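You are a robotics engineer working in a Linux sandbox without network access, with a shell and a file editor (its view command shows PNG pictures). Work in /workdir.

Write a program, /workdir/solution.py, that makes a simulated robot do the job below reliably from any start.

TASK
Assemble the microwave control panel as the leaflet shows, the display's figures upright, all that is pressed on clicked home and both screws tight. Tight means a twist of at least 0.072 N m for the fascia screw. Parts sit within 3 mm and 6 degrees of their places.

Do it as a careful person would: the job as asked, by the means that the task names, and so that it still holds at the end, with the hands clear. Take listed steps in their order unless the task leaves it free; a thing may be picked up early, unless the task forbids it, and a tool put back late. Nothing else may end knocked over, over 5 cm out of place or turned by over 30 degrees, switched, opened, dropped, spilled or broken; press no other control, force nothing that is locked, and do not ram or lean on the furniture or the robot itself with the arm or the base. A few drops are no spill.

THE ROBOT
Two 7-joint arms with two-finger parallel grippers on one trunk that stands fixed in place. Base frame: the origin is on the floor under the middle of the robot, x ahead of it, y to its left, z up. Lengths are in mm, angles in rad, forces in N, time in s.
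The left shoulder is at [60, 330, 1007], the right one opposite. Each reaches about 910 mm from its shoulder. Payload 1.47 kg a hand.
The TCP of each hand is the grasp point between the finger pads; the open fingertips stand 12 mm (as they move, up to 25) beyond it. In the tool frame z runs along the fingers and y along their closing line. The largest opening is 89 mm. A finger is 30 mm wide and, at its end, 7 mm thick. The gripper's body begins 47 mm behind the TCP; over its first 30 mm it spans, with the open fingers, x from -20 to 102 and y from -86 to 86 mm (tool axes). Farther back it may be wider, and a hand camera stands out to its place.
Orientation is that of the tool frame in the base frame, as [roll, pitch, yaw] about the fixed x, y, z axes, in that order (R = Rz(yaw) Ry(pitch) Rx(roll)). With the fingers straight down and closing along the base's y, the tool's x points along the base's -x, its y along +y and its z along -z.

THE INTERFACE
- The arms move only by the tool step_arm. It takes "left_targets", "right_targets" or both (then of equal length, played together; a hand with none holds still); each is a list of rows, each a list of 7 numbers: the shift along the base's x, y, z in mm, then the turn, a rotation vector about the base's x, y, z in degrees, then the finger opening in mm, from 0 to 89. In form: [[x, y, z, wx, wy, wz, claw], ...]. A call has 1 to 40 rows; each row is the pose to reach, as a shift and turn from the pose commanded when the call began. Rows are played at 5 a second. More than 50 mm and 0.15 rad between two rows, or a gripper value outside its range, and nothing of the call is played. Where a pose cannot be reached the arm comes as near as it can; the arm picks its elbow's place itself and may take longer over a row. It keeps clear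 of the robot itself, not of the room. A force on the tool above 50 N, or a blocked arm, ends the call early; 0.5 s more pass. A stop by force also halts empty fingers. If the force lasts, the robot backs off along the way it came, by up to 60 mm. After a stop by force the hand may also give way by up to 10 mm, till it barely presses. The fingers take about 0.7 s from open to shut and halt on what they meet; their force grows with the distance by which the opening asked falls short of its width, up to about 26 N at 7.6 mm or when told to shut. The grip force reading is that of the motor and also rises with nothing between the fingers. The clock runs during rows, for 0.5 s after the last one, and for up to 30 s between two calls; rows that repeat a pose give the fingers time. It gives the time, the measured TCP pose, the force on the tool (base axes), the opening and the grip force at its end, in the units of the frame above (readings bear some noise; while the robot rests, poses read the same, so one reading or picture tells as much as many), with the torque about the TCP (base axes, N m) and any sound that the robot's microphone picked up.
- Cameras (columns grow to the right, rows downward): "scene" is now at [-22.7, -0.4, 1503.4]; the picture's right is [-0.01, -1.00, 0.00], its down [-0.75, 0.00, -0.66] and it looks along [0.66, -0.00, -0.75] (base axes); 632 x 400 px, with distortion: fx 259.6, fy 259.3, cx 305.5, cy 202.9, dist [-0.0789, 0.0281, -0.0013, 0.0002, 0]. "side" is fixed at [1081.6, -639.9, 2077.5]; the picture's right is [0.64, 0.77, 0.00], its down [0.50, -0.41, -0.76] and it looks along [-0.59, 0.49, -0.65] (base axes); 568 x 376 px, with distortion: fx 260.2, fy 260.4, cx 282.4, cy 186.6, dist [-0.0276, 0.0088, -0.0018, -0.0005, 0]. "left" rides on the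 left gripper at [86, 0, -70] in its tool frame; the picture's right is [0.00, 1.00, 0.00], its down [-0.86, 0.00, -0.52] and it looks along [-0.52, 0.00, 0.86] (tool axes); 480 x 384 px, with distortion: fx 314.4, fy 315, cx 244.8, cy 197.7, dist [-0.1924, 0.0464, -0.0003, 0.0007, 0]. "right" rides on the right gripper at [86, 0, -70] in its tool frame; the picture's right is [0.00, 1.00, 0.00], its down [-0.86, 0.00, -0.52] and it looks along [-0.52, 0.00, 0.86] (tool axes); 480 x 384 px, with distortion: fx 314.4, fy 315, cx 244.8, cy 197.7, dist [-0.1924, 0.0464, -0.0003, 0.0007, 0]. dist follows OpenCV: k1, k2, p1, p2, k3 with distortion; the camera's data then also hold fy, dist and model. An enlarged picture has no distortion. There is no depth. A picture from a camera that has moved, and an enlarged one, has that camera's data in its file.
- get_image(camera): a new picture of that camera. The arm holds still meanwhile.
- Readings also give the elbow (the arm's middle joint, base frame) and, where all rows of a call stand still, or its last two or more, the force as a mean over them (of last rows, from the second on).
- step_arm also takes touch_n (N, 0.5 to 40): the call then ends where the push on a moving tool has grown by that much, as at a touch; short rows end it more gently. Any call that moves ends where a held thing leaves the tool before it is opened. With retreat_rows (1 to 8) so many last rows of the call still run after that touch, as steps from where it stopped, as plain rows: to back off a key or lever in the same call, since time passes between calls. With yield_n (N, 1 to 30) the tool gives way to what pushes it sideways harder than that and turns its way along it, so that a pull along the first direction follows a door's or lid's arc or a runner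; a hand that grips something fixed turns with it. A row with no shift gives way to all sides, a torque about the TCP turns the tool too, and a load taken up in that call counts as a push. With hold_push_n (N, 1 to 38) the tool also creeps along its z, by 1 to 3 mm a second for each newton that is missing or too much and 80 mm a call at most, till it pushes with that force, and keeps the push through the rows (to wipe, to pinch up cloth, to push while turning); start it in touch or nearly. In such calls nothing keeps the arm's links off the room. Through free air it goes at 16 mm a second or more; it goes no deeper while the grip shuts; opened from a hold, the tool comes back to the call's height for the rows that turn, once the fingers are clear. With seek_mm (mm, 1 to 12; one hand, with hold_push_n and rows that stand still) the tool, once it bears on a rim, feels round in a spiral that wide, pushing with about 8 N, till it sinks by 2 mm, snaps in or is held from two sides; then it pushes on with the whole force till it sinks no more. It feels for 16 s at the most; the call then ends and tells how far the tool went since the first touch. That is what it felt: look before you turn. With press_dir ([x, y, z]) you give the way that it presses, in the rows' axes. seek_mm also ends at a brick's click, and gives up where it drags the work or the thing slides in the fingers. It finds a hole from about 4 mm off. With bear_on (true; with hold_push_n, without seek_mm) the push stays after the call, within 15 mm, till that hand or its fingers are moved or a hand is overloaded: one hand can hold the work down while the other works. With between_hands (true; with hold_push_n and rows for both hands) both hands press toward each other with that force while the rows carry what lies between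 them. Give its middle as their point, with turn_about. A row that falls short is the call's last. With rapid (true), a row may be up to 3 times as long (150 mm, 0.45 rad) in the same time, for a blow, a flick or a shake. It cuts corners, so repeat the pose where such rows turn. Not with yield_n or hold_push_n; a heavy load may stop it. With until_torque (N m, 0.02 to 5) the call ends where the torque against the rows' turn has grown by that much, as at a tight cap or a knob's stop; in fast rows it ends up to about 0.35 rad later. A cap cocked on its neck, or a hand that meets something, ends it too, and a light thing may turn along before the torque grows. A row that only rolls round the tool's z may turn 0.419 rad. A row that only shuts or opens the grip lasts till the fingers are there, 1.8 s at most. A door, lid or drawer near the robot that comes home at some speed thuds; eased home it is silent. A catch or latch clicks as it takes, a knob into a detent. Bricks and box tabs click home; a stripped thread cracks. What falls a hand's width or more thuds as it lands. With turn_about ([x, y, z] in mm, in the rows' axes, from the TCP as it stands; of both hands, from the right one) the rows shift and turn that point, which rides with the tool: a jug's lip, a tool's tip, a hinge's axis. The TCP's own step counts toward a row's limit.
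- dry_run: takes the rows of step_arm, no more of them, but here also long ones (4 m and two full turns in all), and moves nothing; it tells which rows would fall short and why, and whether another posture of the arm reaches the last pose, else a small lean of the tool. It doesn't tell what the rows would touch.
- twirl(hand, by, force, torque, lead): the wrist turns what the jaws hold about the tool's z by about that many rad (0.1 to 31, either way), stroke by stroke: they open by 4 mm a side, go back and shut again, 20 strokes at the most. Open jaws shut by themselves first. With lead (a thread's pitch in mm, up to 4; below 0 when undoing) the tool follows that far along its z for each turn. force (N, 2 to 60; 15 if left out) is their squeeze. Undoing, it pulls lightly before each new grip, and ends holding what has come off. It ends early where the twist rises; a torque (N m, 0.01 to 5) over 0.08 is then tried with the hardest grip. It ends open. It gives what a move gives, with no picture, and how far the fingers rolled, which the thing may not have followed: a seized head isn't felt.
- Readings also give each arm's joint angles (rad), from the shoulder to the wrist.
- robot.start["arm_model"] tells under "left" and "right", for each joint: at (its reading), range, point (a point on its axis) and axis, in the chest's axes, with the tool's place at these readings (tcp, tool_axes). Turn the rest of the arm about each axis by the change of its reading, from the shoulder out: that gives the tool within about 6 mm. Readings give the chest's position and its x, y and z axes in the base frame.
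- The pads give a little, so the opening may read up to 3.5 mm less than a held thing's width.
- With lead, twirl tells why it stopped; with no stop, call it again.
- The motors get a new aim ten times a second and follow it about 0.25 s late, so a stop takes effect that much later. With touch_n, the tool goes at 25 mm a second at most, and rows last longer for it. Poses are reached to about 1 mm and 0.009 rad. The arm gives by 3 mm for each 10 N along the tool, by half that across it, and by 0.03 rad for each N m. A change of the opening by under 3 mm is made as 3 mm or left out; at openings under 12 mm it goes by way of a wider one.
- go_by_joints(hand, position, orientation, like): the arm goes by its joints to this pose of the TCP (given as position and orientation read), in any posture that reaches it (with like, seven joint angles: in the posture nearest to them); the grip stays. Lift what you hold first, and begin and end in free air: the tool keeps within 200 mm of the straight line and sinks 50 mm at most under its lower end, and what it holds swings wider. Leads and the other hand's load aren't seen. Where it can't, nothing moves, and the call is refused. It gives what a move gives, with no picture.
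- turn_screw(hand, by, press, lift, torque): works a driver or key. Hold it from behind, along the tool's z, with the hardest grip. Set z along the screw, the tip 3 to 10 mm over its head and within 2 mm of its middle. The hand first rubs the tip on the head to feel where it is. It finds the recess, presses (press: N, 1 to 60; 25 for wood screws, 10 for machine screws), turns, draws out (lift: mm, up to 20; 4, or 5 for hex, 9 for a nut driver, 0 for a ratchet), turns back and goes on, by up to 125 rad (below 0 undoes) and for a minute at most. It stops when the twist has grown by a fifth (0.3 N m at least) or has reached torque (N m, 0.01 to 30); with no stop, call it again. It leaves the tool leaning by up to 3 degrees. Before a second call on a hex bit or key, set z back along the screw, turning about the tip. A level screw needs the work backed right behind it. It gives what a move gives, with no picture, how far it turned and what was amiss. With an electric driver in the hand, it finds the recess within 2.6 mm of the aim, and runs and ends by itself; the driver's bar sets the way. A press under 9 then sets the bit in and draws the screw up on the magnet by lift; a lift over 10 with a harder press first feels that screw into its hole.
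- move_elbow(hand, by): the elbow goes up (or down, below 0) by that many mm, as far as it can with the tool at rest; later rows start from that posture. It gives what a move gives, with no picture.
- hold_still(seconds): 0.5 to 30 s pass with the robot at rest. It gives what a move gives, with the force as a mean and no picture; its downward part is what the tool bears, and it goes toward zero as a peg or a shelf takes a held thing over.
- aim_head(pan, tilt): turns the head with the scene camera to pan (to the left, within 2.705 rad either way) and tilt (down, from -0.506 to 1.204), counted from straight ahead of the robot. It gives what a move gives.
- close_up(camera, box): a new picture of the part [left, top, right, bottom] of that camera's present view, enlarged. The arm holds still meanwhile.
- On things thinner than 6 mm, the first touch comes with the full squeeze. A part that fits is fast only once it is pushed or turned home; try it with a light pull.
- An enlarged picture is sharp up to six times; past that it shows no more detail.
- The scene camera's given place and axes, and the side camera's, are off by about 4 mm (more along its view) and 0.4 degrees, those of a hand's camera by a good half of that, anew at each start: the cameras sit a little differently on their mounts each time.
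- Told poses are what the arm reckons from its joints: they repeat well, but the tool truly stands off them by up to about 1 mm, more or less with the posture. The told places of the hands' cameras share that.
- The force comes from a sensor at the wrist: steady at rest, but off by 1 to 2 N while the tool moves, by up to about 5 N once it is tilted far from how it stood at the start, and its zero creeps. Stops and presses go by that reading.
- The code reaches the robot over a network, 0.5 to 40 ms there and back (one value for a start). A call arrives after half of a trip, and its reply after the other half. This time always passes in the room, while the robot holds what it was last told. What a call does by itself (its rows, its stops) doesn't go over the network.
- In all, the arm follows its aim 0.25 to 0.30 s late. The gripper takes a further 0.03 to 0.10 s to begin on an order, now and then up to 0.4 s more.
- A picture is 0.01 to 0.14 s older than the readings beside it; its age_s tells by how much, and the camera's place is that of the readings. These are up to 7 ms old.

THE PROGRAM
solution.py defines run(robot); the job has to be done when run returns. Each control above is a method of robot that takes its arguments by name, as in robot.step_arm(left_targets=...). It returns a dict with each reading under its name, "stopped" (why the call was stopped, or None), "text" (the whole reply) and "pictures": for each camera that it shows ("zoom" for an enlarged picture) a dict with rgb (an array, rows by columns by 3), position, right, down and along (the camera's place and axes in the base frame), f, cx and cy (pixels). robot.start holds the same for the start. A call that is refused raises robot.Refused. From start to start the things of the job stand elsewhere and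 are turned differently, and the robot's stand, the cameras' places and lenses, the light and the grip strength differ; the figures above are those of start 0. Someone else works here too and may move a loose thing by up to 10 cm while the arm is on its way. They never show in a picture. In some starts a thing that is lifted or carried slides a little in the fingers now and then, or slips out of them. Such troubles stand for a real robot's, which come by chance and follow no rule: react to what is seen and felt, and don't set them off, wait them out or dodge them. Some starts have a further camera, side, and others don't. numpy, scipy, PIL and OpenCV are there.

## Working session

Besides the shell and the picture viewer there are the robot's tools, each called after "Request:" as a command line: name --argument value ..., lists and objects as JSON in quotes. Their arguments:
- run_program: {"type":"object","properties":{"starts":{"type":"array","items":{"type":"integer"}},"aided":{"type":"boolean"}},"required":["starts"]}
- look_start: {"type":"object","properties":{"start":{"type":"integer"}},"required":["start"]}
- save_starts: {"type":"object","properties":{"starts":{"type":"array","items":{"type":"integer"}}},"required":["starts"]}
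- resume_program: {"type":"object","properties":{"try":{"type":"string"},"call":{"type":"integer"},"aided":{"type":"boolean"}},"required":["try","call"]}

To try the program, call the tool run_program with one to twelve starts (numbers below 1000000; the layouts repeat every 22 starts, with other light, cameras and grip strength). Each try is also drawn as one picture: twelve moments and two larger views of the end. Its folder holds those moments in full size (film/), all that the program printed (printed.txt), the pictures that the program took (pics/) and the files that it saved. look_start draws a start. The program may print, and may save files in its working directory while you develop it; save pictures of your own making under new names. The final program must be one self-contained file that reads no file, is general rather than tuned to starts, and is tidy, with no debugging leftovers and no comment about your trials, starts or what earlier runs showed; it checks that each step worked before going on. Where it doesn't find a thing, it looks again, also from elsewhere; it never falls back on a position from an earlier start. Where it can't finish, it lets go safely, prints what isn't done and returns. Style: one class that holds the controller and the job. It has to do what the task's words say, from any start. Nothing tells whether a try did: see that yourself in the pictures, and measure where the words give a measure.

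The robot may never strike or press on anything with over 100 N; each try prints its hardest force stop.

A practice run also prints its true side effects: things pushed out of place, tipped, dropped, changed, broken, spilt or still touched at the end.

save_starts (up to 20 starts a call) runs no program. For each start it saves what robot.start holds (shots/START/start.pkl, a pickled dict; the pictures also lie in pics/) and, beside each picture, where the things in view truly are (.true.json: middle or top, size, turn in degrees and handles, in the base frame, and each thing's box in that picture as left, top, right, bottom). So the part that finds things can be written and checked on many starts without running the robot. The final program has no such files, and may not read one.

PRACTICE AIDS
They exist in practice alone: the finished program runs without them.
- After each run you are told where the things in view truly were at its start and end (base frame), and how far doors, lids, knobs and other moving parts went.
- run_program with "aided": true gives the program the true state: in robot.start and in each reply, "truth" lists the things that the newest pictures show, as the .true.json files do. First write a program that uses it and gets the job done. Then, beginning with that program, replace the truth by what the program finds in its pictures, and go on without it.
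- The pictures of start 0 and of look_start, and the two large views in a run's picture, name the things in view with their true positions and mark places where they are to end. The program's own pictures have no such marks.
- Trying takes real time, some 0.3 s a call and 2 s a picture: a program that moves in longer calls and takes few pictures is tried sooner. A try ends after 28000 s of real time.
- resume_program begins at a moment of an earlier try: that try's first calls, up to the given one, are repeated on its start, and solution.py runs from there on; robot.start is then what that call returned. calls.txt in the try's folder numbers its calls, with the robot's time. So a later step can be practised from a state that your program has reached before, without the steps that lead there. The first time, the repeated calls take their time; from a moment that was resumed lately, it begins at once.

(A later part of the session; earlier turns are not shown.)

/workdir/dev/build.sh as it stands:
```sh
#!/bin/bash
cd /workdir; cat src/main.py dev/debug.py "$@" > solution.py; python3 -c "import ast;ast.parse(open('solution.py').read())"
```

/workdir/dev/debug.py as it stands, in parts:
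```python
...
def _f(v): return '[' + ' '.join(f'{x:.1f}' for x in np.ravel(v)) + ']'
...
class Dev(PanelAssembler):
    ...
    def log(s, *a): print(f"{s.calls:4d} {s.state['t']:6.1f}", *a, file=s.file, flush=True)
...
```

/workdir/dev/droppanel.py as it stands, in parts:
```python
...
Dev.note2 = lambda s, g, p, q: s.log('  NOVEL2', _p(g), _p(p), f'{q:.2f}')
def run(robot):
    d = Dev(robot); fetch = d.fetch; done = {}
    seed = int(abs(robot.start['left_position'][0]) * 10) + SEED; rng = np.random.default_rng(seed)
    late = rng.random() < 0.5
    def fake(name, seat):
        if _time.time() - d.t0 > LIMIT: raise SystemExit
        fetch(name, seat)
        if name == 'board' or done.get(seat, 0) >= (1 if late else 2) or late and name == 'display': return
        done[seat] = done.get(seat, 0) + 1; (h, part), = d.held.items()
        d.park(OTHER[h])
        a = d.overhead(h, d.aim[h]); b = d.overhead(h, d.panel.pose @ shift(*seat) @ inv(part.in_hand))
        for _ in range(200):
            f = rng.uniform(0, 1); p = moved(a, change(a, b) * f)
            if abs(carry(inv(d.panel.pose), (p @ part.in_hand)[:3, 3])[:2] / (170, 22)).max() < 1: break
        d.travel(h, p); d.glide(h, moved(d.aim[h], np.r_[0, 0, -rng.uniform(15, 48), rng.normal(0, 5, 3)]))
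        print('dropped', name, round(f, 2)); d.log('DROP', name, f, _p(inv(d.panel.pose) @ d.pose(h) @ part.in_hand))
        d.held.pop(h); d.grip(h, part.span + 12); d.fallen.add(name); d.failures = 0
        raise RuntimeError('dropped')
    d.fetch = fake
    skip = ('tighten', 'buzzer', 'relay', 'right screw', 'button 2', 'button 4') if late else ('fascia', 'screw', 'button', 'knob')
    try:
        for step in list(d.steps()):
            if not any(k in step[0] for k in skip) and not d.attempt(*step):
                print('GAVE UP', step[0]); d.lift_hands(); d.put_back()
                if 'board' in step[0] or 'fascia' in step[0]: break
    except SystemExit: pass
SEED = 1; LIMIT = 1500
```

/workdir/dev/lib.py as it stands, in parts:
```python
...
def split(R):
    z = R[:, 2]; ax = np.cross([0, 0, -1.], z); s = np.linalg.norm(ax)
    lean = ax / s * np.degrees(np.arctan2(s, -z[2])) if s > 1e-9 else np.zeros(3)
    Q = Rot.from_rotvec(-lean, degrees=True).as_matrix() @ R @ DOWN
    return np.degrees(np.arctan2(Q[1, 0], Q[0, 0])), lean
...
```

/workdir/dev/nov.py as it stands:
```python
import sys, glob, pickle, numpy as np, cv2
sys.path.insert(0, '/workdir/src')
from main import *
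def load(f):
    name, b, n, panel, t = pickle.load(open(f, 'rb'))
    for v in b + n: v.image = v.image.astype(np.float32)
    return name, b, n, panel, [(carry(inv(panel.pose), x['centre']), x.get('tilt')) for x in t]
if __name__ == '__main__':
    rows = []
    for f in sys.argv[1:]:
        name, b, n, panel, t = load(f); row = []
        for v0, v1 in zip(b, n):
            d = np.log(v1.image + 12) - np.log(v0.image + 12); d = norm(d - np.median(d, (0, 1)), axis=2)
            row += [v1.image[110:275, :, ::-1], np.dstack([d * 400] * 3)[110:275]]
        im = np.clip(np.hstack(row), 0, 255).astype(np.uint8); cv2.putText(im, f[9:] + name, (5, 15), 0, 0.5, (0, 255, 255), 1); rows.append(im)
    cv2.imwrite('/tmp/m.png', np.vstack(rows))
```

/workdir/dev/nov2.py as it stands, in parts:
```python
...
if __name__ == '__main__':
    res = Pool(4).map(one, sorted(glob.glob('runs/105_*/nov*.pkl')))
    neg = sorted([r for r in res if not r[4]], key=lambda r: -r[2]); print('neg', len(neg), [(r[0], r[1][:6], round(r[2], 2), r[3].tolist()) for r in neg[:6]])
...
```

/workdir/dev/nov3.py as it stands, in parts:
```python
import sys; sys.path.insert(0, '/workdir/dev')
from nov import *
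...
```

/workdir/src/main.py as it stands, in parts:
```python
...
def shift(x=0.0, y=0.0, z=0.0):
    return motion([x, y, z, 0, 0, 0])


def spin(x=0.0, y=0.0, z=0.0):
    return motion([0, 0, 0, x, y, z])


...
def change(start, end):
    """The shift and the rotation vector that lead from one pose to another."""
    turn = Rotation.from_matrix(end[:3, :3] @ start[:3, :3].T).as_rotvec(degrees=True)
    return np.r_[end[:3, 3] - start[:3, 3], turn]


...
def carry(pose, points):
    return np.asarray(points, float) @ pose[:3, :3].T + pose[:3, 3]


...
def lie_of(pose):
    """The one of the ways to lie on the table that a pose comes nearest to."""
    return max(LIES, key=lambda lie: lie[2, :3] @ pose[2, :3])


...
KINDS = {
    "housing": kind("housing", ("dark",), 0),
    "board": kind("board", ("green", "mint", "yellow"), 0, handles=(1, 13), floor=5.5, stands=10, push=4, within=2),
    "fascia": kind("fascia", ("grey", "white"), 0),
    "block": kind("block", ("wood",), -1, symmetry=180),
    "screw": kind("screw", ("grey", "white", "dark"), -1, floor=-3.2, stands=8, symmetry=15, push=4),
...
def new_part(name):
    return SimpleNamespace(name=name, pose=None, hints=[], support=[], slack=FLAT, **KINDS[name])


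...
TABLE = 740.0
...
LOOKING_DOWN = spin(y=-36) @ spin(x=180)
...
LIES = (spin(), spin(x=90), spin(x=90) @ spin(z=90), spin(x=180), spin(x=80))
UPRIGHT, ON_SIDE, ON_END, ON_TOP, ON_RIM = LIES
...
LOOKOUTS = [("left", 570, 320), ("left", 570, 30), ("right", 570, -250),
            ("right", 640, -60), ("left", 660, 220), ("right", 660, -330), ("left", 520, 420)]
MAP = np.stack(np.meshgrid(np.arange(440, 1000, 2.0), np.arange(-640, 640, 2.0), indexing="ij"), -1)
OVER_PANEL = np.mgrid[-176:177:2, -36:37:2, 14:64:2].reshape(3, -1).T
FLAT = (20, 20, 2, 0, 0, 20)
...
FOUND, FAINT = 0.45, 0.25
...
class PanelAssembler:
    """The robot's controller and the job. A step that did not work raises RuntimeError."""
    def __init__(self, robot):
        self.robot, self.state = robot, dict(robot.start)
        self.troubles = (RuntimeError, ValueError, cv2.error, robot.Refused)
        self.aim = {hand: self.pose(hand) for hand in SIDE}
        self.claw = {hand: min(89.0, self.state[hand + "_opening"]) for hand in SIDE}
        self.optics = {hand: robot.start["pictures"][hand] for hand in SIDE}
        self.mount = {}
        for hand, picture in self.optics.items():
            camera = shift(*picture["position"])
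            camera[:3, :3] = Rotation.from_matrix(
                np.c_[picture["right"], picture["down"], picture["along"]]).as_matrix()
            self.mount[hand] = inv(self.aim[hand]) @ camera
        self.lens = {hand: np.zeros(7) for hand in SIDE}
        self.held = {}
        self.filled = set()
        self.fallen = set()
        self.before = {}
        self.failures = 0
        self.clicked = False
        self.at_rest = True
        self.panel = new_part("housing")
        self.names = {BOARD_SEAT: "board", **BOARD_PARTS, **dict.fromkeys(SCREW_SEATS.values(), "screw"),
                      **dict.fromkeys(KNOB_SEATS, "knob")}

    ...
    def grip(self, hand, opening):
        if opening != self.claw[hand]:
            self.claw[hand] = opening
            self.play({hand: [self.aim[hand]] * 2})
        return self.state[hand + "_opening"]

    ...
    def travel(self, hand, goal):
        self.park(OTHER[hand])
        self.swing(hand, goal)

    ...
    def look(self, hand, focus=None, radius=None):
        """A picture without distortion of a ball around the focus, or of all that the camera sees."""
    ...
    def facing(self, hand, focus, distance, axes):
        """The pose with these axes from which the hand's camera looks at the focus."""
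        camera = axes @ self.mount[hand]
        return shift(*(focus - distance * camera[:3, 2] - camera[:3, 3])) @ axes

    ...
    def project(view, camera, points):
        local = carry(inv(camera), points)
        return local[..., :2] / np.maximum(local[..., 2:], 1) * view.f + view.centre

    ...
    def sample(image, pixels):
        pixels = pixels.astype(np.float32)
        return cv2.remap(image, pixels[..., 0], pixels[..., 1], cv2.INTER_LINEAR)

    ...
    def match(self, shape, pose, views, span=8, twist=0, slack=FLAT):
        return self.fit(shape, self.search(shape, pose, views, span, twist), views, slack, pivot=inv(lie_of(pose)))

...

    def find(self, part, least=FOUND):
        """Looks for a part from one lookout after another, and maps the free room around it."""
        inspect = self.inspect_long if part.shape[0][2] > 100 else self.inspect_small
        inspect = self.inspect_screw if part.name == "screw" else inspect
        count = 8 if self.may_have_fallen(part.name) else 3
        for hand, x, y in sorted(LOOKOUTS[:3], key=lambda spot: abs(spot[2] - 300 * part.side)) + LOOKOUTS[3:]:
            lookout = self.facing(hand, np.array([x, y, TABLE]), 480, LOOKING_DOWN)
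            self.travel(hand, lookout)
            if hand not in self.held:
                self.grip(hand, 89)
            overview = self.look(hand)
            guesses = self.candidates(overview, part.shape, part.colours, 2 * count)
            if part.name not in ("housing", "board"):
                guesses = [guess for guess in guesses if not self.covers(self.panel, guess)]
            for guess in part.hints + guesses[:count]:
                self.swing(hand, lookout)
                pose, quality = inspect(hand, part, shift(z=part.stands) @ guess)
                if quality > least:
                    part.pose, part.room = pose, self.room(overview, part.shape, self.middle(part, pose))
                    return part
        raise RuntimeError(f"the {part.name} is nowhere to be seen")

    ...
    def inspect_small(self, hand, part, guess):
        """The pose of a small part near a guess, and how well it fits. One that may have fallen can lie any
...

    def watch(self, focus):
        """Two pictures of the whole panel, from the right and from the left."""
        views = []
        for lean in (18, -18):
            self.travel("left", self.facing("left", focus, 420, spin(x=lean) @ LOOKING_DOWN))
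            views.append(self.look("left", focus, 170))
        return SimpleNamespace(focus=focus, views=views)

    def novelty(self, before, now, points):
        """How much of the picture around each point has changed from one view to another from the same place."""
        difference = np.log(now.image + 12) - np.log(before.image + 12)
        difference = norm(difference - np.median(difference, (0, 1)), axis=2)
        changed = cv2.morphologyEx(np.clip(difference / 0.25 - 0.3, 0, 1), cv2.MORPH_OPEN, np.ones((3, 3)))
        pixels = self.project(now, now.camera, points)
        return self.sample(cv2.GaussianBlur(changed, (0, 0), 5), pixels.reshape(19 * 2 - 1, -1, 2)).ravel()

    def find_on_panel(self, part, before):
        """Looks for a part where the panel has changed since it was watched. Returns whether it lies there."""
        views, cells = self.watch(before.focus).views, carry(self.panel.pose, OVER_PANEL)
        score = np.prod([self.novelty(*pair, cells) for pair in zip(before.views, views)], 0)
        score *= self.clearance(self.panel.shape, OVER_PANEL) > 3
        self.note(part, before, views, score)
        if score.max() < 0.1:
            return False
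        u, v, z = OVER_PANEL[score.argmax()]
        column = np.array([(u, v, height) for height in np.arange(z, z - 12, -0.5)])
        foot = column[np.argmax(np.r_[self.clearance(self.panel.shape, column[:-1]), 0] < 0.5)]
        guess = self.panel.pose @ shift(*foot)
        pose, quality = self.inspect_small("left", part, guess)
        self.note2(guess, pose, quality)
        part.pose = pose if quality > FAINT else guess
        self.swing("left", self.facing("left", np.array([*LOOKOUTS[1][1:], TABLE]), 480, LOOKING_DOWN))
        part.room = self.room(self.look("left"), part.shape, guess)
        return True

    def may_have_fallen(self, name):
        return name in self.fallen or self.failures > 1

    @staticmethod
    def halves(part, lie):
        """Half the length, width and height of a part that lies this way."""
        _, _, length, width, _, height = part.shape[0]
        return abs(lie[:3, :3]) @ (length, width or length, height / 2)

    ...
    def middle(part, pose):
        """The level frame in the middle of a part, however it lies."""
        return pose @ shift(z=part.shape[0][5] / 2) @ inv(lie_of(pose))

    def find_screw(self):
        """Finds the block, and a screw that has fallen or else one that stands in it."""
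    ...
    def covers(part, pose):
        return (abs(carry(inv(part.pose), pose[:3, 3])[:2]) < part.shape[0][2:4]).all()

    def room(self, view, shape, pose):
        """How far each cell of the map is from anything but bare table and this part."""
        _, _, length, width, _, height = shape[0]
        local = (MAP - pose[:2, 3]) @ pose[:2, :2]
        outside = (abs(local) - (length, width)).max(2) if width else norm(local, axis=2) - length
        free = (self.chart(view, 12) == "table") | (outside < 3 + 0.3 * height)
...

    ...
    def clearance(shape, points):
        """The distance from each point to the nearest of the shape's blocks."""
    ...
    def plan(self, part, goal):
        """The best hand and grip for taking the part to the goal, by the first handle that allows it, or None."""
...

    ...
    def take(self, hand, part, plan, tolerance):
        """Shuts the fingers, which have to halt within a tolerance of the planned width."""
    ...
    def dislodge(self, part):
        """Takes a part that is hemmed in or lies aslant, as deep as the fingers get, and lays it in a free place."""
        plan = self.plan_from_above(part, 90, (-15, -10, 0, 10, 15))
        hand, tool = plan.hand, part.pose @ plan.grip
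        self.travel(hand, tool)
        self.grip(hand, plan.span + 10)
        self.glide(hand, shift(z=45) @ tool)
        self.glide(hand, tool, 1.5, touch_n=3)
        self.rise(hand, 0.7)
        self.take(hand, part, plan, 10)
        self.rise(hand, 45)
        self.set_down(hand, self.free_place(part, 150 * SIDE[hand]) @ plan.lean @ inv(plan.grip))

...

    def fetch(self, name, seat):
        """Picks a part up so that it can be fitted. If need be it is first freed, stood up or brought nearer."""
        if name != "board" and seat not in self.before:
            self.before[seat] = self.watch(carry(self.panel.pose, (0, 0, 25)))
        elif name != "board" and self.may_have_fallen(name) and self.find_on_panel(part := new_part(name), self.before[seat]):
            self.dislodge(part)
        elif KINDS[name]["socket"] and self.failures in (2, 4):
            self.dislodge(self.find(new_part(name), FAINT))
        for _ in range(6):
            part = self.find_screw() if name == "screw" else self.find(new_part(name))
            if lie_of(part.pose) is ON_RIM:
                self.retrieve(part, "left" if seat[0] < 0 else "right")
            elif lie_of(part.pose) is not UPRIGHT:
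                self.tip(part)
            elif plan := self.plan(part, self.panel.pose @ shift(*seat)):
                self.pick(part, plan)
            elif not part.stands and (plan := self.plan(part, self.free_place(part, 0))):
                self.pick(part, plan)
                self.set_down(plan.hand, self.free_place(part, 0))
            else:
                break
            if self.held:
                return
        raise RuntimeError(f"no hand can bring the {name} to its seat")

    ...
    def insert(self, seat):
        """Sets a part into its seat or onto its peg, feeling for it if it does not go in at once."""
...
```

```bash
cd /workdir && python3 - <<'EOF'
import re
s = open('src/main.py').read()
a = s.index('    def watch(self, focus):'); b = s.index('    def may_have_fallen(self, name):')
new = '''    def watch(self, focus):
        """Two pictures of the whole panel, from the right and from the left, and its pose in them."""
        views = []
        for lean in (18, -18):
            self.travel("left", self.facing("left", focus, 420, spin(x=lean) @ LOOKING_DOWN))
            self.grip("left", 89)
            views.append(self.look("left", focus, 170))
        return SimpleNamespace(focus=focus, views=views, pose=self.match(self.panel.shape, self.panel.pose, views)[0])

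    def novelty(self, before, now, points, size):
        """How much of the picture around each point differs between two views from the same place."""
        old, new = np.log(before.image + 20), np.log(now.image + 20)
        new -= np.median(new - old, (0, 1))
        excess = norm(new - np.clip(new, cv2.erode(old, None), cv2.dilate(old, None)), axis=2)
        changed = cv2.GaussianBlur(np.clip(excess / 0.15 - 0.3, 0, 1), (0, 0), 0.6 * size)
        return self.sample(changed, self.project(now, now.camera, points))

    def find_on_panel(self, name, before):
        """The part, if it has fallen onto the panel since that was watched, or else None."""
        part, now = new_part(name), self.watch(before.focus)
        if norm(change(before.pose, now.pose) * (1, 1, 0, 0, 0, 3)) > 1.5:
            return None
        size, points = self.halves(part, UPRIGHT)[1], carry(now.pose, AROUND_PANEL)
        score = np.prod([self.novelty(*views, points, size) for views in zip(before.views, now.views)], 0)
        cells = AROUND_PANEL[score > 0.1][np.argsort(-score[score > 0.1])]
        cells = cells[self.clearance(self.panel.shape, cells) > size / 2]
        if not len(cells) or not self.covers(self.panel, now.pose @ shift(*cells[0])):
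            return None
        column = cells[0] - np.outer(np.arange(0, 12, 0.5), (0, 0, 1))
        foot = column[np.argmax(np.r_[self.clearance(self.panel.shape, column[:-1]), 0] < 0.5)]
        part.pose = now.pose @ shift(*foot)
        pose, quality = self.inspect_small("left", part, part.pose)
        if quality > FAINT:
            part.pose = pose
        part.room = self.room(self.overlook(*LOOKOUTS[1]), part.shape, part.pose)
        return part

'''
print(s[a:b].count('\n'), new.count('\n'))
EOF
cat > /tmp/t.py <<'EOF'
import sys; sys.path.insert(0, '/workdir/dev')
from nov import *
from multiprocessing import Pool
P = PanelAssembler.__new__(PanelAssembler)
def one(f):
    name, b, n, panel, t = load(f)
    (p0, q0), (p1, q1) = (P.match(panel.shape, panel.pose, v) for v in (b, n))
    return f[9:], norm(change(p0, p1) * (1, 1, 0, 0, 0, 3)), q0, q1, change(panel.pose, p1)
import time; t0 = time.time()
res = Pool(4).map(one, sorted(glob.glob('runs/105_*/nov*.pkl')))
print(len(res), time.time() - t0)
for r in sorted(res, key=lambda r: -r[1])[:14]: print(r[0], np.round(r[1:4], 2), np.round(r[4], 1))
print(np.percentile([r[1] for r in res], (50, 75, 90)), np.percentile([r[4][2] for r in res], (5, 50, 95)))
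EOF
python3 /tmp/t.py; grep -h -A12 "NOVEL screw\|NOVEL knob" runs/105_start2/log.txt | grep -v " m[0-9]" | cut -c1-170 | head -60
```

```text
35 37
156 110.06984758377075
start3/nov0376.pkl [0.78 0.69 0.71] [ 0.5  0.1  0.9  0.   0.  -0.2]
start1/nov0689.pkl [0.63 0.63 0.64] [-0.2 -0.2  0.5  0.   0.  -0.1]
start1/nov0576.pkl [0.63 0.62 0.64] [ 0.2 -0.2  0.6  0.   0.  -0. ]
start17/nov0408.pkl [0.59 0.66 0.67] [ 0.8  0.5  0.8  0.   0.  -0. ]
start0/nov0412.pkl [0.55 0.67 0.61] [ 0.   0.3  0.5  0.   0.  -0. ]
start11/nov0691.pkl [0.54 0.65 0.67] [0.6 0.5 1.1 0.  0.  0. ]
start3/nov0766.pkl [0.53 0.71 0.71] [ 0.2 -0.1  0.9  0.   0.  -0.1]
start15/nov0174.pkl [0.5  0.72 0.69] [-0.1  0.3  1.2  0.   0.   0. ]
start1/nov0550.pkl [0.49 0.62 0.62] [ 0.6 -0.3  0.5  0.   0.  -0.1]
start11/nov0988.pkl [0.49 0.65 0.66] [0.7 0.6 0.7 0.  0.  0. ]
start16/nov0699.pkl [0.49 0.7  0.7 ] [ 0.8 -0.1 -0.1  0.   0.   0. ]
start3/nov0687.pkl [0.48 0.71 0.72] [-0.2  0.1  1.   0.   0.  -0.1]
start17/nov0229.pkl [0.45 0.7  0.68] [0.3 0.3 1.  0.  0.  0. ]
start15/nov0629.pkl [0.45 0.68 0.71] [0.1 0.5 0.9 0.  0.  0. ]
[0.27589783 0.3762108  0.44019791] [0.03858719 0.85383102 2.56823351]
 229  298.5   NOVEL screw 0.15 [-146    6   46] truth [('[-143.6 4.8 51.0]', 0), ('[244.1 144.9 17.0]', 0)]
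 230  298.5   inspect_small screw lie 0 q 0.75 [622.5 172.0 790.4] TRUE fascia screw [622.0 173.0 791.0]@-52.0 tilt 0 z [782.0, 800.0]
 230  298.5   NOVEL2 [623.4 175.3 782.0]@-97.1 [622.5 172.0 782.0]@-7.1 0.75
 233  301.7   plan_from_above left 9 [632.4 173.4 808.6]@7.9 tilt 0 crowd 0.0
 239  319.5   grip 8.7 27.6
 239  319.5   take 8.7 err [0.0 -0.6 1.2]
 245  329.7   lower err [-0.0 0.1 -0.4 -0.1 -0.1 -0.0] F [-0.5 -0.4 0.6]
 247  332.0   dislodge done
 254  339.9   find block [709.3 -210.4 740.0]@-75.3 
 256  339.9   inspect_screw q 0.00 [711.0 -229.0 764.4]@0.0 TRUE fascia screw [713.0 -229.0 757.0]@-75.0 tilt 0 z [748.0, 766.0]
--
 763 1035.1   NOVEL knob 0.61 [ 64 -36  34] truth [('[-320.8 37.8 8.0]', 0), ('[-152.4 20.3 50.0]', 0)]
 764 1035.1   NOVEL2 [555.5 -27.9 762.5]@-97.0 [542.8 -24.9 777.3]@71.2 0.00
 767 1038.8   plan_from_above left 30 [540.7 -26.0 789.3]@-7.0 tilt 0 crowd 1.2
 773 1054.2   grip 0.0 20.8
 774 1055.6   FAIL take RuntimeError('the fingers did not get the knob')
 774 1055.6   FAIL dislodge RuntimeError('the fingers did not get the knob')
--
 789 1072.5   NOVEL knob 0.61 [ 64 -36  32] truth [('[-321.0 37.5 8.0]', 0), ('[-152.6 20.2 50.0]', 0)]
 790 1072.5   NOVEL2 [555.5 -28.0 760.5]@-97.1 [544.5 -13.4 775.3]@27.2 0.00
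 793 1076.1   plan_from_above left 30 [540.7 -26.1 787.3]@-7.1 tilt 0 crowd 1.3
 799 1091.4   grip 0.0 21.6
 800 1092.8   FAIL take RuntimeError('the fingers did not get the knob')
 800 1092.8   FAIL dislodge RuntimeError('the fingers did not get the knob')
--
 815 1110.6   NOVEL knob 0.63 [ 64 -36  34] truth [('[-320.8 37.9 8.0]', 0), ('[-152.3 20.5 50.0]', 0)]
 816 1110.6   NOVEL2 [555.3 -27.7 762.5]@-97.1 [544.2 -13.7 777.3]@27.2 0.00
 819 1114.4   plan_from_above left 30 [540.4 -25.9 789.3]@-7.1 tilt 0 crowd 0.8
 825 1129.6   grip 0.0 20.5
 826 1131.0   FAIL take RuntimeError('the fingers did not get the knob')
 826 1131.0   FAIL dislodge RuntimeError('the fingers did not get the knob')
--
 841 1149.0   NOVEL knob 0.55 [ 64 -36  32] truth [('[-321.4 37.1 8.0]', 0), ('[-153.0 19.9 50.0]', 0)]
 842 1149.0   NOVEL2 [555.6 -28.4 760.5]@-97.1 [544.4 -13.9 775.3]@27.0 0.00
 845 1153.4   plan_from_above left 30 [540.7 -26.5 787.3]@-7.1 tilt 0 crowd 1.0
 851 1169.6   grip 0.0 22.5
 852 1171.0   FAIL take RuntimeError('the fingers did not get the knob')
 852 1171.0   FAIL dislodge RuntimeError('the fingers did not get the knob')
--
 867 1190.5   NOVEL knob 0.62 [ 64 -36  34] truth [('[-321.0 38.2 8.0]', 0), ('[-152.6 20.7 50.0]', 0)]
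 868 1190.5   NOVEL2 [555.2 -28.0 762.5]@-97.0 [542.9 -25.2 777.3]@70.9 0.00
 871 1194.9   plan_from_above left 30 [545.3 -26.8 789.3]@-7.0 tilt 0 crowd 0.0
 877 1213.0   grip 0.0 23.2
 878 1214.4   FAIL take RuntimeError('the fingers did not get the knob')
 878 1214.4   FAIL dislodge RuntimeError('the fingers did not get the knob')
--
 928 1276.0   NOVEL knob 0.72 [ 90 -36  46] truth [('[-71.9 25.3 50.0]', 0), ('[-152.9 20.2 50.0]', 0)]
 929 1276.0   NOVEL2 [552.1 -54.0 774.5]@-97.1 [544.3 -56.8 789.3]@-7.5 0.00
 932 1279.7   plan_from_above left 30 [537.2 -52.1 801.3]@-7.1 tilt 0 crowd 1.3
 938 1295.4   grip 0.0 21.2
 939 1296.8   FAIL take RuntimeError('the fingers did not get the knob')
 939 1296.8   FAIL dislodge RuntimeError('the fingers did not get the knob')
--
 954 1312.8   NOVEL knob 0.72 [-70  32  58] truth [('[-71.8 25.2 50.0]', 0), ('[-152.8 20.2 50.0]', 0)]
 955 1312.8   recognise knob 1 lie 0 q 0.90 [632.7 98.3 794.7]@-7.0
```

```bash
cd /workdir && python3 - <<'EOF'
s = open('src/main.py').read()
a = s.index('    def watch(self, focus):'); b = s.index('    def may_have_fallen(self, name):')
new = '''    def watch(self, focus):
        """Two pictures of the whole panel, from the right and from the left."""
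        views = []
        for lean in (18, -18):
            self.travel("left", self.facing("left", focus, 420, spin(x=lean) @ LOOKING_DOWN))
            self.grip("left", 89)
            views.append(self.look("left", focus, 170))
        return views

    def novelty(self, before, now, points, size):
        """How much of the picture around each point differs between two views from the same place."""
        old, new = np.log(before.image + 20), np.log(now.image + 20)
        new -= np.median(new - old, (0, 1))
        excess = norm(new - np.clip(new, cv2.erode(old, None), cv2.dilate(old, None)), axis=2)
        changed = cv2.GaussianBlur(np.clip(excess / 0.15 - 0.3, 0, 1), (0, 0), 0.6 * size)
        return self.sample(changed, self.project(now, now.camera, points))

    def find_on_panel(self, name, focus, before):
        """The part, if the panel has stayed in place since it was watched and the part has fallen onto it."""
        part, views = new_part(name), self.watch(focus)
        old, panel = (self.match(self.panel.shape, self.panel.pose, pair)[0] for pair in (before, views))
        if norm(change(old, panel) * (1, 1, 0, 0, 0, 3)) > 1.5:
            return None
        size = self.halves(part, UPRIGHT)[1]
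        score = np.prod([self.novelty(*pair, carry(panel, AROUND_PANEL), size) for pair in zip(before, views)], 0)
        cells = AROUND_PANEL[score > 0.1][np.argsort(-score[score > 0.1])]
        cells = cells[self.clearance(self.panel.shape, cells) > size / 2]
        if not len(cells) or not self.covers(self.panel, panel @ shift(*cells[0])):
            return None
        column = cells[0] - np.outer(np.arange(0, 12, 0.5), (0, 0, 1))
        guess = panel @ shift(*column[np.argmax(np.r_[self.clearance(self.panel.shape, column[:-1]), 0] < 0.5)])
        pose, quality = self.inspect_small("left", part, guess)
        part.pose = pose if quality > FAINT else guess
        part.room = self.room(self.overlook(*LOOKOUTS[1]), part.shape, guess)
        return part

'''
s = s[:a] + new + s[b:]
s = s.replace('OVER_PANEL = np.mgrid[-176:177:2, -36:37:2, 14:64:2].reshape(3, -1).T', 'AROUND_PANEL = np.mgrid[-190:191:2, -56:57:2, 4:64:2].T.reshape(30, -1, 3)')
s = s.replace('''    def find(self, part, least=FOUND):
''', '''    def overlook(self, hand, x, y):
        """A picture of the table around a place on it."""
        self.travel(hand, self.facing(hand, np.array([x, y, TABLE]), 480, LOOKING_DOWN))
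        if hand not in self.held:
            self.grip(hand, 89)
        return self.look(hand)

    def find(self, part, least=FOUND):
''')
s = s.replace('''            lookout = self.facing(hand, np.array([x, y, TABLE]), 480, LOOKING_DOWN)
            self.travel(hand, lookout)
            if hand not in self.held:
                self.grip(hand, 89)
            overview = self.look(hand)
''', '''            overview, lookout = self.overlook(hand, x, y), self.aim[hand]
''')
a = s.index('''    def fetch(self, name, seat):'''); b = s.index('''        for _ in range(6):
            part = self.find_screw()''')
s = s[:a] + '''    def free_up(self, name, seat):
        """Brings a part into the open if it has fallen onto the panel, or if it could not be taken where it lies.
        To tell the former, the panel is watched before the first try."""
        focus, part = carry(self.panel.pose, (0, 0, 25)), None
        if seat not in self.watched:
            self.watched[seat] = focus, self.watch(focus)
        elif self.may_have_fallen(name) and self.failures != 4:
            part = self.find_on_panel(name, *self.watched[seat])
        if part is None and KINDS[name]["socket"] and self.failures in (2, 4):
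            part = self.find(new_part(name), FAINT)
        if part is not None:
            self.dislodge(part)

    def fetch(self, name, seat):
        """Picks a part up so that it can be fitted. If need be it is first freed, stood up or brought nearer."""
        if name != "board":
            self.free_up(name, seat)
''' + s[b:]
s = s.replace('self.before = {}', 'self.watched = {}')
s = s.replace('self.take(hand, part, plan, 10)', 'self.take(hand, part, plan, min(10, plan.span - 3))')
open('src/main.py', 'w').write(s)
d = open('dev/droppanel.py').read()
d = d[d.index('def run(robot):'):]
d = '''def _fop(s, name, focus, before):
    w = s.watch; got = []
    s.watch = lambda f: got.append(w(f)) or got[-1]
    try: r = PanelAssembler.find_on_panel(s, name, focus, before)
    finally: del s.watch
    t = [x for x in s.seen if {'board': 'circuit board'}.get(name, name.split()[-1]) in x['name'] and (len(name.split()) == 1 or name.split()[0] in x['name'])]
    loc = [(_f(carry(inv(s.panel.pose), x['centre'])), x.get('tilt')) for x in t]
    s.log('  NOVEL', name, r and (_f((inv(s.panel.pose) @ s.middle(r, r.pose))[:3, 3]), [i for i, l in enumerate(LIES) if l is lie_of(r.pose)]), 'truth', loc)
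    h = lambda vs: [SimpleNamespace(**{**vars(v), 'image': v.image.astype(np.float16)}) for v in vs]
    pickle.dump((name, h(before), h(got[0]), s.panel, t), open(f'nov{s.calls:04d}.pkl', 'wb'))
    return r
Dev.find_on_panel = _fop
def _watch(s, f):
    r = PanelAssembler.watch(s, f); s.seen = s.truth; return r
Dev.watch = _watch
''' + d.replace("print('dropped', name, round(f, 2)); ", "").replace('SEED = 1', 'SEED = 2')
d += '''
import builtins
_log = open('prints.txt', 'w')
def print(*a): builtins.print(*a, file=_log, flush=True)
'''
open('dev/droppanel.py', 'w').write(d)
EOF
awk 'length>120' src/main.py; python3 -m pyflakes src/main.py 2>/dev/null; dev/build.sh dev/droppanel.py
```

```text
(no output)
```

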